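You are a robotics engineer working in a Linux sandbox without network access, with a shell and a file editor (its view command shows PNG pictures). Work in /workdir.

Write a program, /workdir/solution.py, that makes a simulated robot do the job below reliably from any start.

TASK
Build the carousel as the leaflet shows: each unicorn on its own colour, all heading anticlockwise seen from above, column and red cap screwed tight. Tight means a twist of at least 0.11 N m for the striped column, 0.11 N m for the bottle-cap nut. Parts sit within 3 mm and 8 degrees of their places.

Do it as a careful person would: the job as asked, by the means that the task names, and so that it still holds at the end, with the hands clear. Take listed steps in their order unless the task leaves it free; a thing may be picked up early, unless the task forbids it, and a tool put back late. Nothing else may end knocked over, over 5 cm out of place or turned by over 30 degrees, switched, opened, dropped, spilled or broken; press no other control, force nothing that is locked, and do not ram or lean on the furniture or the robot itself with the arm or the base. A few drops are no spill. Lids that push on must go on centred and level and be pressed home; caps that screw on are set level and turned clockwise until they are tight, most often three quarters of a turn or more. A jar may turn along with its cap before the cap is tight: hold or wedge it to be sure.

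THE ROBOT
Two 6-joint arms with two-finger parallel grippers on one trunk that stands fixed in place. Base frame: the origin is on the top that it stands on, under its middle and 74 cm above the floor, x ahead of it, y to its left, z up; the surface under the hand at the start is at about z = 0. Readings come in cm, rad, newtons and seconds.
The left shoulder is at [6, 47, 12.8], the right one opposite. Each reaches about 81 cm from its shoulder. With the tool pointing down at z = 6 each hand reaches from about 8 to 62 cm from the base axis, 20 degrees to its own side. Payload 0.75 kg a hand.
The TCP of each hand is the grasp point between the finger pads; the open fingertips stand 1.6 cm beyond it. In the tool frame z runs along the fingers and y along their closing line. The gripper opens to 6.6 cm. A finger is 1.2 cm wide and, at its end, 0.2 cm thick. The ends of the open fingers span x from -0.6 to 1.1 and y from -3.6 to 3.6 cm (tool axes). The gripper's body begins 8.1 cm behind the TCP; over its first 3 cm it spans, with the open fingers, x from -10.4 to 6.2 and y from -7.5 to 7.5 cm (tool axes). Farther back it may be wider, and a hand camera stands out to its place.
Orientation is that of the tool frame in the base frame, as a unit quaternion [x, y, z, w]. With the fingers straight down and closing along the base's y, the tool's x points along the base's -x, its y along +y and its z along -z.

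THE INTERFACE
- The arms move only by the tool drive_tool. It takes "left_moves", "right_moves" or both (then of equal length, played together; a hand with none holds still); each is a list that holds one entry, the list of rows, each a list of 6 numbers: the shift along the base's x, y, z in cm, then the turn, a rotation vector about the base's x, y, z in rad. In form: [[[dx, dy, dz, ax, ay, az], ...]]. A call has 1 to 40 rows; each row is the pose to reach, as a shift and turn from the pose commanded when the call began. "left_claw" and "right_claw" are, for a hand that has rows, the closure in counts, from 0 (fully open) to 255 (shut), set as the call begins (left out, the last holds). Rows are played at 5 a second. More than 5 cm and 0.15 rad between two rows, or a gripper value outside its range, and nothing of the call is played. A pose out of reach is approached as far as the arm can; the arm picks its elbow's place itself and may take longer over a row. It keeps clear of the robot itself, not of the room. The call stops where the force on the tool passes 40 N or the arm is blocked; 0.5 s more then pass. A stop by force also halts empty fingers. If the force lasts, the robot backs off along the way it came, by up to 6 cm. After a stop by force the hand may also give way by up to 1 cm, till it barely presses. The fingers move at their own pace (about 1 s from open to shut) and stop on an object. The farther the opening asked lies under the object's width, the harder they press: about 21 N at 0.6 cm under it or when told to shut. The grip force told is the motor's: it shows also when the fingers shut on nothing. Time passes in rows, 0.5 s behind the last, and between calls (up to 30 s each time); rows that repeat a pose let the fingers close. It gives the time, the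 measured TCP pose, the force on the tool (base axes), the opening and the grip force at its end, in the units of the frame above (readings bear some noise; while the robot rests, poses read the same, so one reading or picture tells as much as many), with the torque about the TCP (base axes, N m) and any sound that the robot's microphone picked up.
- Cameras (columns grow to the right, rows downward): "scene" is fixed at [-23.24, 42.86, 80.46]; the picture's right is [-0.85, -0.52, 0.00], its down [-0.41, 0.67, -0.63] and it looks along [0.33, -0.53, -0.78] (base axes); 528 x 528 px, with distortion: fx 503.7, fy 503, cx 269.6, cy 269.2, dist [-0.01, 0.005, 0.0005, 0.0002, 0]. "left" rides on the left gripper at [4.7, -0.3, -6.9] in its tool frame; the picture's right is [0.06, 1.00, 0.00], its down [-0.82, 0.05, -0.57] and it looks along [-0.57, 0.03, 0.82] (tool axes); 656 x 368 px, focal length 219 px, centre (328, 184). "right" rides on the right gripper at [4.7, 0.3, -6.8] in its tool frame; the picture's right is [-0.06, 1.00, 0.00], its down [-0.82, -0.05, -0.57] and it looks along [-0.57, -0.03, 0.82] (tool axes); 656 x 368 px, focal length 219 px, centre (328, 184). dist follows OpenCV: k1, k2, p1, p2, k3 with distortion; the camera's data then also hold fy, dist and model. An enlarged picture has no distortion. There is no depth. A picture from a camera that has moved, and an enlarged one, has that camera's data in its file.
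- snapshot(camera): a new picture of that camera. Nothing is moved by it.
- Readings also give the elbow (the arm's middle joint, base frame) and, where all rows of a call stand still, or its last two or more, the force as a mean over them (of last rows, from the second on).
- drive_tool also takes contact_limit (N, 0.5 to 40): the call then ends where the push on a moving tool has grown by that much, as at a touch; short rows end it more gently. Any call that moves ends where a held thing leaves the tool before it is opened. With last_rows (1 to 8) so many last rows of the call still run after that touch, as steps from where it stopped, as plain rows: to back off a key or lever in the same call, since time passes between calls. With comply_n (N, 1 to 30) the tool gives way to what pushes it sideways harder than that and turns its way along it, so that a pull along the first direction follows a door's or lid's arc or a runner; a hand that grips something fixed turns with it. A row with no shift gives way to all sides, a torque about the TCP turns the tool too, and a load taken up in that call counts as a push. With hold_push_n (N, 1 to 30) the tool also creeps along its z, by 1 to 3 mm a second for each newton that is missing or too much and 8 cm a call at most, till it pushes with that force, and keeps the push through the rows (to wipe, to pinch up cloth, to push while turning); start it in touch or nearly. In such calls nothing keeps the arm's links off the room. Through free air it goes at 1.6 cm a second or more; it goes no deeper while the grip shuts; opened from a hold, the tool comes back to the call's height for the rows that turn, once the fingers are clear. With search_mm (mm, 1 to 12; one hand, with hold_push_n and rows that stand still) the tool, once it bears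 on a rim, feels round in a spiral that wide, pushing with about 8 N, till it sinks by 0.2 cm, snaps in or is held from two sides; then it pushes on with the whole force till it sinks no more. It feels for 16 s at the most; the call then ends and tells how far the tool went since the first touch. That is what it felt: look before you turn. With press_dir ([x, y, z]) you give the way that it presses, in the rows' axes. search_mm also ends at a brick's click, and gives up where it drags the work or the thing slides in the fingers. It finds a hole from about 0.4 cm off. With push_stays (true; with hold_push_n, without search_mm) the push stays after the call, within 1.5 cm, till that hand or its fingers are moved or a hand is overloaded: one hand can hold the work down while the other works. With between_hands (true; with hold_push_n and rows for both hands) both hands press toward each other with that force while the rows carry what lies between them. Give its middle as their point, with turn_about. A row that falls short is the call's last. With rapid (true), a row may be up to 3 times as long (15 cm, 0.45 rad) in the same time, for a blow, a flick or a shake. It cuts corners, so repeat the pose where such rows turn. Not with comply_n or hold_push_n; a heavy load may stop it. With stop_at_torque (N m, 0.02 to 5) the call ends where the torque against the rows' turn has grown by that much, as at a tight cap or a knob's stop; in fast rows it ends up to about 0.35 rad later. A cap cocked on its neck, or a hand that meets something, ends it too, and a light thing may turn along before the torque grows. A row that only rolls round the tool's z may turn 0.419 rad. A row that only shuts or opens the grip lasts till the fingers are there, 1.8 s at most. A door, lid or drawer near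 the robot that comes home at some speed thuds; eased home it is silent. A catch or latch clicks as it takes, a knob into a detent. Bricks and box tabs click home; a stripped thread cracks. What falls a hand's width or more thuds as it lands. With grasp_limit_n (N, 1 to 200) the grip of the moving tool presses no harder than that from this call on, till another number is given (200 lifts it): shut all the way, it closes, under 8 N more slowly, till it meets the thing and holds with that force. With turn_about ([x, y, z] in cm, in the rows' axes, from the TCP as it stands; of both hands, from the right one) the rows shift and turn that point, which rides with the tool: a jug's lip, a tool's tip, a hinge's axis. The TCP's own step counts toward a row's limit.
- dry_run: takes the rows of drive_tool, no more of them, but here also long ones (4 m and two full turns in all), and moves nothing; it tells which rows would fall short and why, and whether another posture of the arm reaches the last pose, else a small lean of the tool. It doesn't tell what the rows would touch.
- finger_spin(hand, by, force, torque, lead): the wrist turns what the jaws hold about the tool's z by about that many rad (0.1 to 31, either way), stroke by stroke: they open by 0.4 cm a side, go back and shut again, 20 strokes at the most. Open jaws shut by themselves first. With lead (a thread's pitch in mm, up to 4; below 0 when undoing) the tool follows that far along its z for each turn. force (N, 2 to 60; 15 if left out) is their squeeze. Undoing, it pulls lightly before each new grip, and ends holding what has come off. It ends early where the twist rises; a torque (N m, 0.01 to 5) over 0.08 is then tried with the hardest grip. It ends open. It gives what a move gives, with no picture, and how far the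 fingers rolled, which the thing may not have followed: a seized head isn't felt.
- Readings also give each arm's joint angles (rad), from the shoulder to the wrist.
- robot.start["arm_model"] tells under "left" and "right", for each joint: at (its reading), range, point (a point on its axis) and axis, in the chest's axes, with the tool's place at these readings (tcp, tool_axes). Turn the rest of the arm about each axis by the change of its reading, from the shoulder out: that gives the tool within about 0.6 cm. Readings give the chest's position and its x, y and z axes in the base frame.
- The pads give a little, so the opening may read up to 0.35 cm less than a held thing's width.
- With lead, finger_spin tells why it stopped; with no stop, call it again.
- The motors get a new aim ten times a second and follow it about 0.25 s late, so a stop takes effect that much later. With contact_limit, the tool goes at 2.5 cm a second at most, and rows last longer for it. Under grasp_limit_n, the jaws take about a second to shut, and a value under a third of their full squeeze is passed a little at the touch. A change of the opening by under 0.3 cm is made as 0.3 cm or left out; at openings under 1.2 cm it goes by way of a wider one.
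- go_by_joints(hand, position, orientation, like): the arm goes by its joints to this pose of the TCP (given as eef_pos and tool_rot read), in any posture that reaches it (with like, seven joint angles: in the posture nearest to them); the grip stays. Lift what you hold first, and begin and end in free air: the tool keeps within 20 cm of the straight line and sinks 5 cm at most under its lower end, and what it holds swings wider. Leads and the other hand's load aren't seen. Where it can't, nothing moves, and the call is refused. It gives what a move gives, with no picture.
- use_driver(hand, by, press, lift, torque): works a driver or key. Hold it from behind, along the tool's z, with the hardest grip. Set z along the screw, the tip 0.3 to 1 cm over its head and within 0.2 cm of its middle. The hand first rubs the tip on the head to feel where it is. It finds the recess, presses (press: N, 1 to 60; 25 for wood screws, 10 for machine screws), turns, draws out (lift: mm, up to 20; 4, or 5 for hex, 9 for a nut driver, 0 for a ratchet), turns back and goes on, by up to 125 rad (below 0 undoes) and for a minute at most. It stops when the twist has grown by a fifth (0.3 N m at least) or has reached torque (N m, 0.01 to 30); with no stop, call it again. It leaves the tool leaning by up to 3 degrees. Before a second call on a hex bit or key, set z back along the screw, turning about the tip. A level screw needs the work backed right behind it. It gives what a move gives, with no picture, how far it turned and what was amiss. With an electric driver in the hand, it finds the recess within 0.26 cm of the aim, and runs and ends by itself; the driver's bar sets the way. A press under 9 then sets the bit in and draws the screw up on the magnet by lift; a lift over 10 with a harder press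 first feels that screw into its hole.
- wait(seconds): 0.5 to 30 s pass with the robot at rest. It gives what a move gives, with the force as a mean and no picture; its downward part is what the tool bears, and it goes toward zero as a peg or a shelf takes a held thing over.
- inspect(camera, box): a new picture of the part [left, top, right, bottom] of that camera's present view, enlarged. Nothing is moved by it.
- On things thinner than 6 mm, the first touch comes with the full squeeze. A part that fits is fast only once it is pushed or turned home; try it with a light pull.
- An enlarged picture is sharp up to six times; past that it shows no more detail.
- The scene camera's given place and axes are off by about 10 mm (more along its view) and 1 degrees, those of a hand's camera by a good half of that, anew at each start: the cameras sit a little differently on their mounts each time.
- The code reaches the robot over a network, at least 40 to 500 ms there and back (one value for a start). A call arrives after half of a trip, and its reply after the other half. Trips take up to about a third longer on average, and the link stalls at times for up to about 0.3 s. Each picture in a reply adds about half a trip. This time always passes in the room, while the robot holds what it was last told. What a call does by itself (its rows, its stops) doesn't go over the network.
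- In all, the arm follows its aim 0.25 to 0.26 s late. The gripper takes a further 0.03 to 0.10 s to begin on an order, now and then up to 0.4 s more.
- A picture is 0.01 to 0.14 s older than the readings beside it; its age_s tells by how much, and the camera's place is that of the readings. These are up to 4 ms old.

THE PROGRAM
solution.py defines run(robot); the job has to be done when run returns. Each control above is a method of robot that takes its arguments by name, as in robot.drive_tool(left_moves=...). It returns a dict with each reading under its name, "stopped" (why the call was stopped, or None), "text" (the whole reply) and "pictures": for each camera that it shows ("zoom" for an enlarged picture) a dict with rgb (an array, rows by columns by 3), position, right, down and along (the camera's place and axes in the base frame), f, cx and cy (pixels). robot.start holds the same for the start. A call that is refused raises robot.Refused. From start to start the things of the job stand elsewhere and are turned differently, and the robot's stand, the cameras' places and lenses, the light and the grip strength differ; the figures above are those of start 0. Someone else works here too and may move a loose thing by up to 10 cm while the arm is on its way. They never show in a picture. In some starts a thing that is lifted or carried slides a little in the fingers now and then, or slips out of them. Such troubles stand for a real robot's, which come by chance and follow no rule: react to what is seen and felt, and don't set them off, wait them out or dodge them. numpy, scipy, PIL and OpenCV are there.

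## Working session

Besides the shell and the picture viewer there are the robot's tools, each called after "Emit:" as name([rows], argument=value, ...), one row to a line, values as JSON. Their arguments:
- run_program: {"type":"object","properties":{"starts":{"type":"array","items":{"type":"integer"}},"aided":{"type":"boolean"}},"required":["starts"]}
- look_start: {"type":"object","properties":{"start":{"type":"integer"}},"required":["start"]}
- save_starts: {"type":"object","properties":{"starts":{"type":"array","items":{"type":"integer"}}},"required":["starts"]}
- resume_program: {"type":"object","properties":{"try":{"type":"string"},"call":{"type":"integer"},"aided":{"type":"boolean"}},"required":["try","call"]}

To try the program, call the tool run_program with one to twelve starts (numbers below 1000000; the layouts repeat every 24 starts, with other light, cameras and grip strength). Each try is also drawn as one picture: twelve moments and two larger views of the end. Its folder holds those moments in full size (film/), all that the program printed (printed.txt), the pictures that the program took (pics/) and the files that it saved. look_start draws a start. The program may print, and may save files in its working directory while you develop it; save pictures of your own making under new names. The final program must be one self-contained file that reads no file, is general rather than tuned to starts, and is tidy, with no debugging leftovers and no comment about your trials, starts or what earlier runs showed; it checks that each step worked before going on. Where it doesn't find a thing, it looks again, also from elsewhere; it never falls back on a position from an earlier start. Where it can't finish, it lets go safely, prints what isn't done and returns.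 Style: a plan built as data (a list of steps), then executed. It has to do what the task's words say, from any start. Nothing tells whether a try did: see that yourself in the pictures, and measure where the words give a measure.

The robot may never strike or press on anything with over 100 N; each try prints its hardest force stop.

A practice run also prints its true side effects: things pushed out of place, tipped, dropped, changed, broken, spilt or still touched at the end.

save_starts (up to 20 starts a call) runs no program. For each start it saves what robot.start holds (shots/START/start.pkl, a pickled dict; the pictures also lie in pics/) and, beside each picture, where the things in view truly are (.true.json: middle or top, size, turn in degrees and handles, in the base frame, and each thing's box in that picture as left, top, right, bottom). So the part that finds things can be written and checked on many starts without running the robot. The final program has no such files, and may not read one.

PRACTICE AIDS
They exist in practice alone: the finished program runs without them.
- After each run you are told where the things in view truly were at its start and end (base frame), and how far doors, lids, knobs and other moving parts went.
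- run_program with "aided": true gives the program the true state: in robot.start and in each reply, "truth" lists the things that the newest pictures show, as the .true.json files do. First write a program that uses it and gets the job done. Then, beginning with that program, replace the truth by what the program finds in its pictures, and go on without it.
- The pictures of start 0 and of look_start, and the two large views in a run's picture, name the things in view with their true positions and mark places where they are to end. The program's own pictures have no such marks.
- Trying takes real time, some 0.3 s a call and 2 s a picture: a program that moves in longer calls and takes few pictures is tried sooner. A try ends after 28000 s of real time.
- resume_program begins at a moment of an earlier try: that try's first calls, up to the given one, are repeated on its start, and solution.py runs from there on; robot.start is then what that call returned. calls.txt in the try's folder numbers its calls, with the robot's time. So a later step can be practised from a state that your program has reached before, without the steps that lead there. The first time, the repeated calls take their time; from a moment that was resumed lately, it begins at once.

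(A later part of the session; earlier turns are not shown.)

```bash
cd /workdir; sed -n 1335,1925p solution.py | head -330
```

```text
class Job(Cell):
    """The moves that build the carousel."""

    def __init__(self, robot):
        super().__init__(robot)
        self.part, self.origin = None, None  # the part at hand, and where it was taken from
        self.watcher = None  # the arm that watches it
        self.misses = []  # the parts and tool poses with which taking has just failed

    def seat(self, part):
        """Where the part belongs."""
        if part in self.unicorns:
            return self.deck.T @ self.deck.slot(part.colour)
        return self.base.T @ pose(part.level * UP)

    def entry(self, part):
        """How far above its seat the part begins to engage."""
        if part in self.unicorns:
            return SLOT_TOP - .4
        return (7.6 if part.level < 7.6 else self.column.level + 12.4) - part.level

    def height(self, part):
        """How far the part is above its seat."""
        return part.place[2] - self.seat(part)[2, 3]

    def stoop(self, part):
        """How far a unicorn leans forward in its slot, at the tip of its horn."""
        return part.size * rotvec(inv(self.seat(part)) @ part.T)[1]

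    def marks(self, part):
        """The parts of the carousel by which the seat of this one is found."""
        if part in self.unicorns:
            return [self.deck]
        return {self.column: [self.base, self.deck], self.canopy: [self.deck, self.column],
                self.cap: [self.canopy, self.column]}.get(part, [self.base])

    # ------------------------------------------------------------ choosing

    def settings(self, arm, part, grip):
        """The part's poses at its seat that the hand can serve with this grip, best first, each after its mark."""
        room, seat, choices = self.gauge(arm, part.width + 1.2, [part], False), self.seat(part), []
        for T in [seat] if part.flat else [seat @ yawed(yaw) for yaw in range(0, 360, 15)]:
            tool = T @ inv(grip)
            q = arm.solve(raised(tool, self.entry(part) + 1.5))
            if q is not None and arm.solve(tool, q) is not None and room(tool) > .2:
                choices.append((arm.ease(q) + min(room(tool), 2), T))
        return sorted(choices, key=lambda choice: -choice[0])

    def missed(self, T):
        """How often taking a part has just failed at about this tool pose."""
        return sum(norm(gap_to(T, miss) / np.repeat([3, .4], 3)) < 1 for _, miss in self.misses)

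    def choose_grasp(self, arm, part):
        """The best tool pose for taking the part, in the part's frame, after a mark for how good it is."""
        room, choices, setting = self.gauge(arm, part.width + 1.6, [part], False), [], {}
        for grasp in part.grasps():
            T = part.T @ grasp
            gap = min(room(T), room(raised(T, 3)))
            q = arm.solve(T) if gap > .15 else None
            if q is not None and arm.solve(raised(T, 7), q) is not None:
                kind = tuple(np.round((grasp[:3, :3] if part.flat else grasp[2, :3]).ravel(), 2))
                if kind not in setting:
                    setting[kind] = max([mark for mark, _ in self.settings(arm, part, inv(grasp))], default=-20)
                mark = 2 * min(gap, 1.5) + arm.ease(q) + setting[kind] - (180 - tilt_of(T)) / 60 - self.missed(T)
                choices.append((mark, grasp))
        choices.sort(key=lambda choice: -choice[0])
        margins = (OPEN, .6), (part.width + 1.6, .6), (part.width + 1.6, 0)
        return next(((mark, grasp) for opening, spare in margins for mark, grasp in choices
                     if mark > -9 and arm.clears_itself(part.T @ grasp, opening, spare)), (-9, None))

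    def choose(self, parts):
        """The mark, hand, part and grasp with which one of these parts is best brought to its seat."""
        choices = [(mark - 3 * ramp(norm(part.place - arm.shoulder), 35, 65), arm, part, grasp)
                   for arm in self.arms for part in parts if norm(part.place - arm.shoulder) < 70
                   for mark, grasp in [self.choose_grasp(arm, part)] if mark > -9]
        return max(choices, key=lambda choice: choice[0], default=(-9, None, None, None))

    # ------------------------------------------------------------ seeing closely

    def refit(self, arm, part, reach=.7):
        """Looks at a part that should be near where it is believed to be."""
        view, outline = self.look(arm, part.frame(reach + .5)), self.outline([part], part.T)
        slack = .8 * reach, part.wobble if part in self.built else part.slack
        for ways in ((0 * UP, .6 * UP, -.6 * UP, *ring(4) * .8), ring(10) * 1.4):
            fit = best_fit([view], outline, [shifted(part.T, reach * way) for way in ways], slack, reach, .7)
            if fit.share > .25 + reach / 5 and fit.support > 12:
                part.T = part.upright(fit.T) if part.thread and part in self.built else fit.T
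                return
        raise Trouble(f'the {part.name} is not where it was')

    def fit_load(self, arm, views):
        """Finds the load's pose in views that are given in the tool frame. It may have slipped between the pads.

        A flat one can be all but hidden in both views, and is then taken to sit as it did."""
        part, pad = arm.load, pose((.35, 0, 1))
        part.T, grip = arm.tool @ arm.grip, part.squared(arm.grip) if part.flat else arm.grip
        starts = [pad @ pose(turn=(0, tip, 0)) @ inv(pad) @ grip for tip in np.radians([0, -8, 8, -18, 18, -30, 30])]
        starts += [shifted(grip, way) for way in ((-.7, 0, 0), (.7, 0, 0), (0, 0, .7), (0, 0, -.7), (0, 0, 1.4))]
        starts[1:1] = [grip @ yawed(turn) for turn in (-7, 7, -15, 15, -25, 25) if part is self.deck]
        fit = best_fit(views, self.outline([part], part.T), starts, part.play, .6, .6)
        if fit.share > .35:
            arm.grip = fit.T
        elif not part.flat:
            raise Trouble(f'the {part.name} is not in the hand as it should be')
        part.T = arm.tool @ arm.grip

    def check_load(self, arm):
        """Sees with the hand's own camera how a round load sits in the fingers."""
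        if not arm.load.flat:
            self.fit_load(arm, [self.look(arm, arm.load.frame(1)).moved(inv(arm.tool))])

    def watch(self, arm, points, mark, across, elevations):
        """Puts a hand where its camera sees these points and the mark, if it can along the line across."""
        middle, choices, scene = points.mean(0), [], moved(mark.T, mark.skin)
        for yaw in arm.heading(middle) + np.arange(-105, 106, 15):
            for elevation in elevations:
                for distance in (19, 23, 27):
                    poses = [arm.aimed(middle, yaw, elevation, distance, off) for off in (15, 30, 42)]
                    eye = moved(poses[0], arm.lens.T[:3, 3])
                    hidden = np.any([part.hides(moved(inv(part.T), points), moved(inv(part.T), eye), .12)
                                     for part in self.known()], axis=0).mean()
                    merit = (min(abs(bearing(yaw) @ across), .9) - 3 * hidden - distance / 50
                             - abs(elevation - elevations[0]) / 100)
                    choices += [(merit - k / 20 + arm.lens.sees(arm.lens.project(moved(inv(T), scene))).mean(), T)
                                for k, T in enumerate(poses)]
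        for T in self.free(arm, (T for _, T in sorted(choices, key=lambda choice: -choice[0])), 3):
            return self.travel(arm, T, opening=OPEN)
        raise Trouble(f'the {arm.side} hand finds no place to watch from')

    def watch_load(self, arm, across):
        """Puts the other hand where it sees the place at which the load goes on."""
        part = arm.load
        below = np.outer([-5.5, -5] if part.broad else [-1.6, -1, -.5, 0], UP)
        self.watch(self.other(arm), moved(raised(self.seat(part), self.entry(part) + 1.5), below), self.marks(part)[0],
                   across, (22, 14, 30))

    def register(self, view, parts, at):
        """The move that takes these parts of the carousel to where the view shows them, or None."""
        rock = .04 if parts == [self.deck] else .012
        slack = (.5, (rock, rock, .03 if self.deck in parts else .001))
        starts = [shifted(at, view.T[:3, :3] @ way) for way in (0 * UP, *ring(4) * .7)]
        starts += [self.deck.T @ yawed(turn) @ inv(self.deck.T) @ at for turn in (-7, 7, -14, 14) if self.deck in parts]
        fit = best_fit([view], self.outline(parts, at), starts, slack, .7, .66)
        return fit.T @ inv(at) if fit.share > .5 and fit.support > 20 else None

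    def measure(self, arm):
        """Sees from two sides how the held part stands to its seat. A broad one blocks its own hand's view."""
        part, marks, watcher, views = arm.load, self.marks(arm.load), self.other(arm), []
        for n, seer in enumerate((watcher if part.broad else arm, watcher)):
            if n and part.broad:
                self.watch_load(arm, unit(np.cross(UP, part.place - moved(watcher.tool, watcher.lens.T[:3, 3]))))
            view = self.look(seer, np.r_[marks[0].frame(.3), part.frame(.5)])
            move = self.register(view, marks, raised(self.seat(part), self.entry(part)))
            if move is None and seer is watcher:
                raise Trouble('the carousel is not where it was')
            if move is not None and seer is arm:
                self.put(self.base, move @ self.base.T)
                move = pose()
            if move is not None:
                views.append(view.moved(inv(move @ arm.tool)))
        self.fit_load(arm, views)

    def fit_seated(self, watcher, part, height):
        """Looks at a part that should sit that much above its seat. Gives the fit, and how far off that place it is."""
        marks = self.marks(part)
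        points = [moved(each.T, each.skin[::len(each.skin) // 12]) for each in [part] + marks[:part is self.canopy]]
        self.watch(watcher, np.concatenate(points), marks[0], part.T[:3, 1], (25, 35, 15))
        view = self.look(watcher, np.r_[marks[0].frame(.5), part.frame(.5)])
        move = self.register(view, marks, part.T)
        if move is None:
            raise Trouble('the carousel is not where it was')
        self.put(self.base, move @ self.base.T)
        seat = part.T = raised(self.seat(part), height) @ yawed(0 if part.flat else yaw_of(inv(self.base.T) @ part.T))
        slack = (.07, .07, .5), (.05, .05, part.slack[2] / 5)
        fit = best_fit([view], self.outline([part], seat), [raised(seat, z) for z in (0, .4, .9, 1.5)], slack, .4, .65)
        return fit, gap_to(seat, fit.T)

    def check_seat(self, watcher, part, height=0.):
        """Sees that a part that was let go sits at its seat, or that much above it. In doubt both hands have a look."""
        fits = []
        for arm in (watcher, self.other(watcher)):
            self.rest(self.other(arm))
            fit, miss = self.fit_seated(arm, part, height)
            if fit.share > .4 and abs(miss[2]) < .22 and norm(miss[3:5]) < .12:
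                return
            fits.append(fit)
        fit = max(fits, key=lambda fit: fit.share)
        if fit.share > .4:
            part.T = fit.T
        if fit.share <= .4 or not part.thread:
            self.built.remove(part)
        raise Trouble(f'the {part.name} does not sit in its place')

    def leaning(self, parts):
        """Looks how these unicorns stand in their slots. Gives those that lean forward."""
        arm, middle, views = self.watcher, self.deck.place + 3 * UP, []
        self.rest(self.other(arm))
        ways = [(arm.heading(middle) + arm.sign * turn, 52, 24) for turn in (-35, 15)]
        for view in self.views_of(arm, middle, 8.5, ways):
            move = self.register(view, [self.deck], self.deck.T)
            views += [] if move is None else [view.moved(inv(move))]
        for part in parts:
            seat = part.T = self.seat(part)
            starts = [seat @ pose(turn=(aside, forward, 0)) for forward in (0, .07) for aside in (0, -.08, .08)]
            fit = best_fit(views, self.outline([part], seat), starts, (.06, (.06, .06, .02)), .3, .85)
            part.T = fit.T if fit.share > .4 else seat
        return [part for part in parts if self.stoop(part) > .22]

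    # ------------------------------------------------------------ moves

    def close(self, arm, part):
        """Shuts the fingers on the part."""
        arm.set_opening(0)
        if not arm.holds(part):
            raise Trouble(f'the fingers missed the {part.name}')
        arm.load, arm.grip, part.held = part, part.squared(inv(arm.tool) @ part.T), True
        part.T = arm.tool @ arm.grip

    def take(self, arm, part, grasp):
        """Brings the fingers round the part, looking at it on the way, and shuts them."""
        self.rest(self.other(arm))
        self.misses.append((part, part.T @ grasp))
        was, top, room = part.place, part.clearance(grasp), self.gauge(arm, part.width + 1.6, [part], False)
        above = raised(part.T @ grasp, top + .5)
        lookouts = [raised(above @ pose((0, y, 0)), more) for more in (1.5, 4.5, 0) for y in part.asides]
        lookouts = (T for T in lookouts if all(room(between(T, above, share)) > .5 for share in np.arange(0, 1, .2)))
        self.travel(arm, next(self.free(arm, lookouts, 1), above), opening=OPEN)
        self.refit(arm, part)
        arm.set_opening(part.width + 1.6)
        arm.slide(raised(part.T @ grasp, top + .5), 1.5)
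        arm.settle(raised(part.T @ grasp, 2), .25)
        self.refit(arm, part, .4)
        arm.settle(part.T @ grasp, .15)
        self.close(arm, part)
        self.misses.clear()
        for other in self.unicorns if part.flat and part not in self.built else ():  # their board may have slid
            if other is not part and other not in self.built:
                other.T = shifted(other.T, (part.place - was) * [.7, .7, 0])

    def pick(self, arm, part, grasp):
        """Takes the part and draws it straight up out of whatever it stands in."""
        self.take(arm, part, grasp)
        self.origin = part.T
        arm.play(arm.way_to(raised(arm.tool, 2), pace=.5) + arm.way_to(raised(arm.tool, 5), pace=1.2)[2:])
        self.check_load(arm)

    def let_go(self, arm):
        part, arm.load = arm.load, None
        part.held = False
        arm.set_opening(part.width + 1.6)

    def release(self, arm):
        """Lets go and draws the fingers clear of the part."""
        above = moved(arm.load.T, arm.load.skin)[:, 2].max() - arm.tool[2, 3] + TIP
        self.let_go(arm)
        self.rise(arm, np.clip(above, 2.5, 3.5))

    def rise(self, arm, height):
        """Goes straight up, as far as the arm reaches."""
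        paths = (arm.straight(arm.q, raised(arm.tool, share * height), 1.2) for share in (1, .6, .3))
        arm.play(next(filter(None, paths), [arm.q]))

    def bring(self, arm):
        """Carries the load over its seat, and the other hand to where it can watch. Gives the load's turn there."""
        part, watcher = arm.load, self.other(arm)
        self.rest(watcher)
        settings = self.settings(arm, part, arm.grip)
        if not settings:
            raise Trouble(f'the {arm.side} hand cannot bring the {part.name} to its place')
        turn, hover = inv(self.seat(part)) @ settings[0][1], raised(settings[0][1], self.entry(part) + 1.5)
        self.travel(arm, hover @ inv(arm.grip))
        self.check_load(arm)
        arm.settle(raised(hover, -.5) @ inv(arm.grip), .4)
        self.watch_load(arm, bearing(watcher.heading(part.place) + 45) if part.broad else arm.tool[:3, 1])
        return turn

    def line_up(self, arm, turn):
        """Brings the load close and straight above its seat."""
        part = arm.load
        for _ in range(5):
            self.measure(arm)
            goal = raised(self.seat(part) @ turn, self.entry(part) + .6)
            miss = gap_to(part.T, goal)
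            arm.settle(goal @ inv(arm.grip), .13)
            if norm(miss[:2]) < .3 and norm(miss[3:5]) < .035 and abs(miss[2]) < .6:
                return
        raise Trouble(f'the {part.name} cannot be lined up')

    def press_to(self, arm, seat, height, enough):
        """Tells whether the load has got down far enough, after a push to that height if it had not."""
        if self.height(arm.load) > enough - .15:
            arm.slide(raised(seat, height) @ inv(arm.grip), .4)
        return self.height(arm.load) < enough

    def gets_home(self, arm, seat):
        """Whether the load, once it has engaged, gets as far as it goes without being screwed."""
        part, deck = arm.load, self.deck
        if part is self.cap:  # cocked on the stud, it would fall off when it is let go
            self.measure(arm)
            return self.height(part) < part.thread + .15 and norm(part.T[:2, 2]) < .09
        if not part.flat:
            return part.thread > 0 or self.press_to(arm, seat, -.1, .3) or self.press_to(arm, seat, -.4, .6)
        move = self.register(self.look(arm, deck.frame(.3)), [deck], deck.T)
        if move is not None:  # the deck rocks under the hand, and rights itself afterwards
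            self.put(deck, shifted(deck.T, (moved(move, deck.place) - deck.place) * [1, 1, 0]) @ yawed(yaw_of(move)))
        return norm(gap_to(self.seat(part), part.T)[:2]) < .5 and self.height(part) < .8

    def insert(self, arm, turn):
        """Lowers the load onto its stud or into its slot. If it lands on the rim, it is lifted and lined up anew."""
        part = arm.load
        entry = self.entry(part)
        for _ in range(5):
            self.line_up(arm, turn)
            seat = self.seat(part) @ turn
            arm.play(arm.way_to(*(seat @ pose((0, y, entry + z)) @ inv(arm.grip) for y, z in part.feel), pace=.24))
            if self.press_to(arm, seat, entry + part.feel[-1][1] - .4, entry - part.bite) and self.gets_home(arm, seat):
                return
            arm.slide(raised(seat, entry + 1) @ inv(arm.grip), .5)
        raise Trouble(f'the {part.name} does not go on')

    def deck_marks(self, waiting):
        """How well one of the waiting unicorns could be served, for each turn of the deck."""
        deck, marks = self.deck.T, {}
        for angle in range(-90, 91, 15):
            self.put(self.deck, deck @ yawed(angle))
            marks[angle] = self.choose(waiting)[0] - abs(angle) / 150
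        self.put(self.deck, deck)
        return marks

    def best_turn(self, arm, hold, marks):
```

```bash
cd /workdir; sed -n 1664,1925p solution.py
```

```text
    def best_turn(self, arm, hold, marks):
        """The best turn that a hand holding a unicorn at this tool pose can give the deck: mark, angle and path."""
        room, deck, best = self.gauge(arm, 2, self.built + self.unicorns, False), self.deck.T, (-99, 0, [])
        for way in (-1, 1):
            q, path = None, []
            for angle in way * np.arange(0, 95, 5):
                T = deck @ yawed(angle) @ inv(deck) @ hold
                q = arm.solve(T, q)
                if q is None or room(T) < min(.4, .6 * room(hold)) or arm.solve(raised(T, 4), q) is None:
                    break
                path.append(q)
                if angle in marks:
                    best = max(best, (marks[angle] + arm.ease(q) / 3, angle, list(path)), key=lambda choice: choice[0])
        return best

    def turn_deck(self, arm, marks):
        """Turns the deck by the unicorn in the hand, so that the slot of one that is waiting gets easy to serve."""
        self.rest(self.other(arm))
        _, angle, path = self.best_turn(arm, raised(arm.tool, -.3 - self.height(arm.load)), marks)
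        if angle:
            arm.play(path)
            self.put(self.deck, self.deck.T @ yawed(angle))

    def set_aside(self, waiting, least):
        """Sets a part aside, if that gets the mark for serving one of these above the least. Tells whether it did."""
        for other in self.known(*self.built, *self.unicorns, *self.fixtures, *waiting):
            was, other.T = other.T, None
            (mark, _, freed, _), other.T = self.choose(waiting), was
            _, arm, _, grasp = self.choose([other]) if mark > least else (0, None, None, None)
            if arm is not None:
                spots = [T @ yawed(yaw) for T in self.bare_spot(arm, other, freed) for yaw in range(0, 360, 45)]
                room = self.gauge(arm, other.width + 1.6, [other], False)
                for T in spots:
                    if room(T @ grasp) > 1.5 and arm.solve(T @ grasp) is not None:
                        self.pick(arm, other, grasp)
                        self.origin = raised(T, -.1)
                        self.set_down(arm)
                        return True
        return False

    def bring_slot_round(self, waiting, least):
        """Turns the deck by a unicorn on it, if that gets the mark for serving a waiting one above the least."""
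        marks = self.deck_marks(waiting)
        choices = [(self.best_turn(arm, T, marks)[0] - self.missed(T) - ramp(norm(T[:3, 3] - arm.shoulder), 40, 60),
                    arm, part, grasp)
                   for part in self.built if part.flat for arm in self.arms for grasp in part.grasps()
                   for T in [part.T @ grasp] if self.gauge(arm, 2, [part], False)(T) > .55]
        mark, arm, part, grasp = max(choices, key=lambda choice: choice[0], default=(-9, None, None, None))
        if mark > least:
            self.take(arm, part, grasp)
            self.turn_deck(arm, marks)
            self.release(arm)
            part.T = self.seat(part)
            self.rest(arm)
            self.locate(arm)

    def nudge(self, part, more):
        """Tips a unicorn back onto its foot by its horn, and that much more."""
        choices = [(arm.ease(q) + min(room(T), 1.5), arm, prod) for arm in self.arms
                   for room in [self.gauge(arm, 0, [part], False)] for prod in part.prods() for T in [part.T @ prod]
                   for q in [arm.solve(raised(T, 4))] if q is not None and room(T) > .5]
        if not choices:
            raise Trouble(f'no hand can get at the {part.name}')
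        _, arm, prod = max(choices, key=lambda choice: choice[0])
        before, beyond = shifted(prod, (.7, 0, 0)), shifted(prod, (-self.stoop(part) - more, 0, 0))
        self.rest(self.other(arm))
        self.travel(arm, raised(part.T @ before, 4), opening=0)
        self.refit(arm, part)
        arm.settle(part.T @ before, .25)
        arm.slide(part.T @ beyond, .15)
        arm.play(arm.way_to(part.T @ before, raised(part.T @ before, 3), pace=.5))
        arm.set_opening(OPEN)
        self.watcher = arm

    def regrip(self, arm, part):
        """Takes a part that sits on its thread anew, with the wrist turned back."""
        self.let_go(arm)
        arm.wind_back()
        part.T = pose(part.upright(part.T)[:3, 3])
        self.refit(arm, part, .8)
        arm.settle(part.T @ part.grasp(yaw_of(arm.tool @ hand_pose((0, 0, 0), 0))), .17)
        self.close(arm, part)
        T = part.T
        self.put(self.base, yawed(yaw_of(self.base.T), part.place * [1, 1, 0]))
        part.T = T

    def take_to_screw(self, part):
        """Takes a part that sits on its thread from straight above, with the hand that reaches best."""
        choices = [(arm.ease(q * [1, 1, 1, 1, 1, 0]) - arm.clockwise * q[5] / 10, arm, grasp) for arm in self.arms
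                   for grasp in map(part.grasp, range(0, 360, 10))
                   for q in [arm.solve(raised(part.T @ grasp, part.clearance(grasp) + .5))]
                   if q is not None and abs(q[5]) < ROLL]
        if not choices:
            raise Trouble(f'no hand can turn the {part.name}')
        _, arm, grasp = max(choices, key=lambda choice: choice[0])
        self.take(arm, part, grasp)
        return arm

    def set_down(self, arm):
        """Puts the load back where it was taken from."""
        part = arm.load
        self.travel(arm, raised(self.origin, 3) @ inv(arm.grip))
        arm.settle(raised(self.origin, 2) @ inv(arm.grip))
        arm.slide(self.origin @ inv(arm.grip), .3)
        self.release(arm)
        part.T = self.origin

    # ------------------------------------------------------------ steps

    def holder(self):
        return next((arm for arm in self.arms if arm.load), None)

    def put_on(self, parts):
        """Takes the best placed of these parts to its seat, or goes on with that."""
        if self.part not in self.built:
            waiting, arm = [part for part in parts if part not in self.built], self.holder()
            if arm is None:
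                choice = self.choose(waiting)
                if choice[0] < 0:
                    if not self.set_aside(waiting, choice[0] + 1.5) and waiting[0].flat:
                        self.bring_slot_round(waiting, choice[0] + 1.5)
                    choice = self.choose(waiting)
                _, arm, self.part, grasp = choice
                if arm is None:
                    self.part = waiting[0]
                    raise Trouble(f'no hand can get at the {self.part.name}')
                self.pick(arm, self.part, grasp)
            turn = self.bring(arm)
            self.insert(arm, turn)
            self.built.append(self.part)
            if len(waiting) > 1:
                self.turn_deck(arm, self.deck_marks([part for part in waiting if part is not self.part]))
                if self.height(self.part) > .9:
                    self.built.pop()
                    raise Trouble(f'the {self.part.name} came out of its slot')
            if self.part is not self.column:
                self.release(arm)
                self.part.T = raised(self.seat(self.part) @ turn, self.part.thread)
                self.rest(arm)
            self.watcher = self.other(arm)
        if not self.holder():
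            self.check_seat(self.watcher, self.part, self.part.thread)

    def screw(self, parts):
        """Screws a part down, stroke by stroke, and tightens it."""
        part = self.part = parts[0]
        if part not in self.built:
            self.put_on(parts)
        arm = self.holder() or self.take_to_screw(part)
        self.rest(self.other(arm))
        for stroke in range(16):
            push = PUSH + np.clip(2 * (stroke - 5), 0, 7)
            seated = arm.spin(part.place * [1, 1, 0], push)
            self.regrip(arm, part)
            if seated and arm.wring(part.place * [1, 1, 0], push, TIGHT + .09) > TIGHT + .07:
                self.release(arm)
                self.rest(arm)
                part.T = self.seat(part)
                self.locate(self.other(arm))
                return self.check_seat(self.other(arm), part)
        raise Trouble(f'the {part.name} does not get tight')

    def straighten(self, parts):
        """Sets unicorns upright that lean forward in their slots, which takes their middles off their places."""
        leaning = self.leaning(parts)
        for more in (0, .15, .3):
            for part in leaning:
                with suppress(Trouble):
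                    self.nudge(part, more)
            leaning = leaning and self.leaning(parts)
        for part in leaning:
            print(f'The {part.name} still leans in its slot.')

    def clear_up(self, _):
        for arm in self.arms:
            self.rest(arm)

    def get_clear(self):
        """Frees both hands and takes them to rest. A part that is carried stays in the hand."""
        for arm in self.arms:
            arm.anchor()
            if arm.load and (arm.load in self.built or not arm.holds(arm.load)):
                self.let_go(arm)
            elif not arm.load and arm.opening < 3.2:
                arm.set_opening(arm.opening + 1.6)
            if self.gauge(arm, arm.opening)(arm.tool) < 2.5:
                self.rise(arm, 6)
        for arm in sorted(self.arms, key=lambda arm: -arm.tool[2, 3] if not arm.load else 0):
            self.rest(arm)

    def recover(self):
        """After a mishap: gets clear, and looks where the carousel and the parts at hand are now."""
        self.get_clear()
        if self.holder() and self.holder().load is not self.part:
            self.set_down(self.holder())
            self.get_clear()
        parts = [part for part in self.parts if part is self.part or part in dict(self.misses)]
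        if parts:
            free = [arm for arm in self.arms if not arm.load]
            arm = min(free, key=lambda arm: norm(parts[0].place - arm.shoulder))
            self.locate(arm)
            for part in parts:
                if part.flat and part in self.built:
                    part.T = self.seat(part)
                elif part not in self.built and not part.held:
                    with suppress(Trouble):
                        self.find_again(arm, part)

    def give_up(self):
        """Lets go of everything without a drop."""
        try:
            self.get_clear()
            if self.holder():
                self.set_down(self.holder())
                self.get_clear()
        except Trouble as trouble:
            print(f'The hands could not be cleared: {trouble}.')


# ---------------------------------------------------------------- the plan

UNICORNS = [f'{colour} unicorn' for colour in COLOURS]
ATTEMPTS = 5

# What is to be done, the step that does it, and the parts that it is about.
PLAN = [('finding the base', Job.calibrate, []),
        ('finding the parts', Job.survey, ['deck', 'canopy', 'column', *UNICORNS, 'cap', 'spacer']),
        ('spacer on the stud', Job.put_on, ['spacer']),
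        ('deck on the spacer', Job.put_on, ['deck']),
        ('column on the stud', Job.put_on, ['column']),
        ('column screwed tight', Job.screw, ['column']),
        *[(f'{nth} unicorn on its colour', Job.put_on, UNICORNS)
          for nth in ('first', 'second', 'third', 'fourth', 'fifth')],
        ('unicorns upright', Job.straighten, UNICORNS),
        ('canopy on the column', Job.put_on, ['canopy']),
        ('cap on the stud', Job.put_on, ['cap']),
        ('cap screwed tight', Job.screw, ['cap']),
        ('hands clear', Job.clear_up, [])]


def carry_out(job, step, names):
    """Does one step, again after each mishap. Tells whether it worked."""
    job.part = None
    for attempt in range(ATTEMPTS):
        try:
            if attempt:
                job.recover()
            step(job, [part for part in job.parts if part.name in names])
            return True
        except Trouble as trouble:
            print(f'Trouble: {trouble}.')
    return False


def run(robot):
    job = Job(robot)
    for n, (_, step, names) in enumerate(PLAN):
        if not carry_out(job, step, names):
            job.give_up()
            print('Not done:', '; '.join(goal for goal, _, _ in PLAN[n:]))
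            return
    print('The carousel is built.')
```

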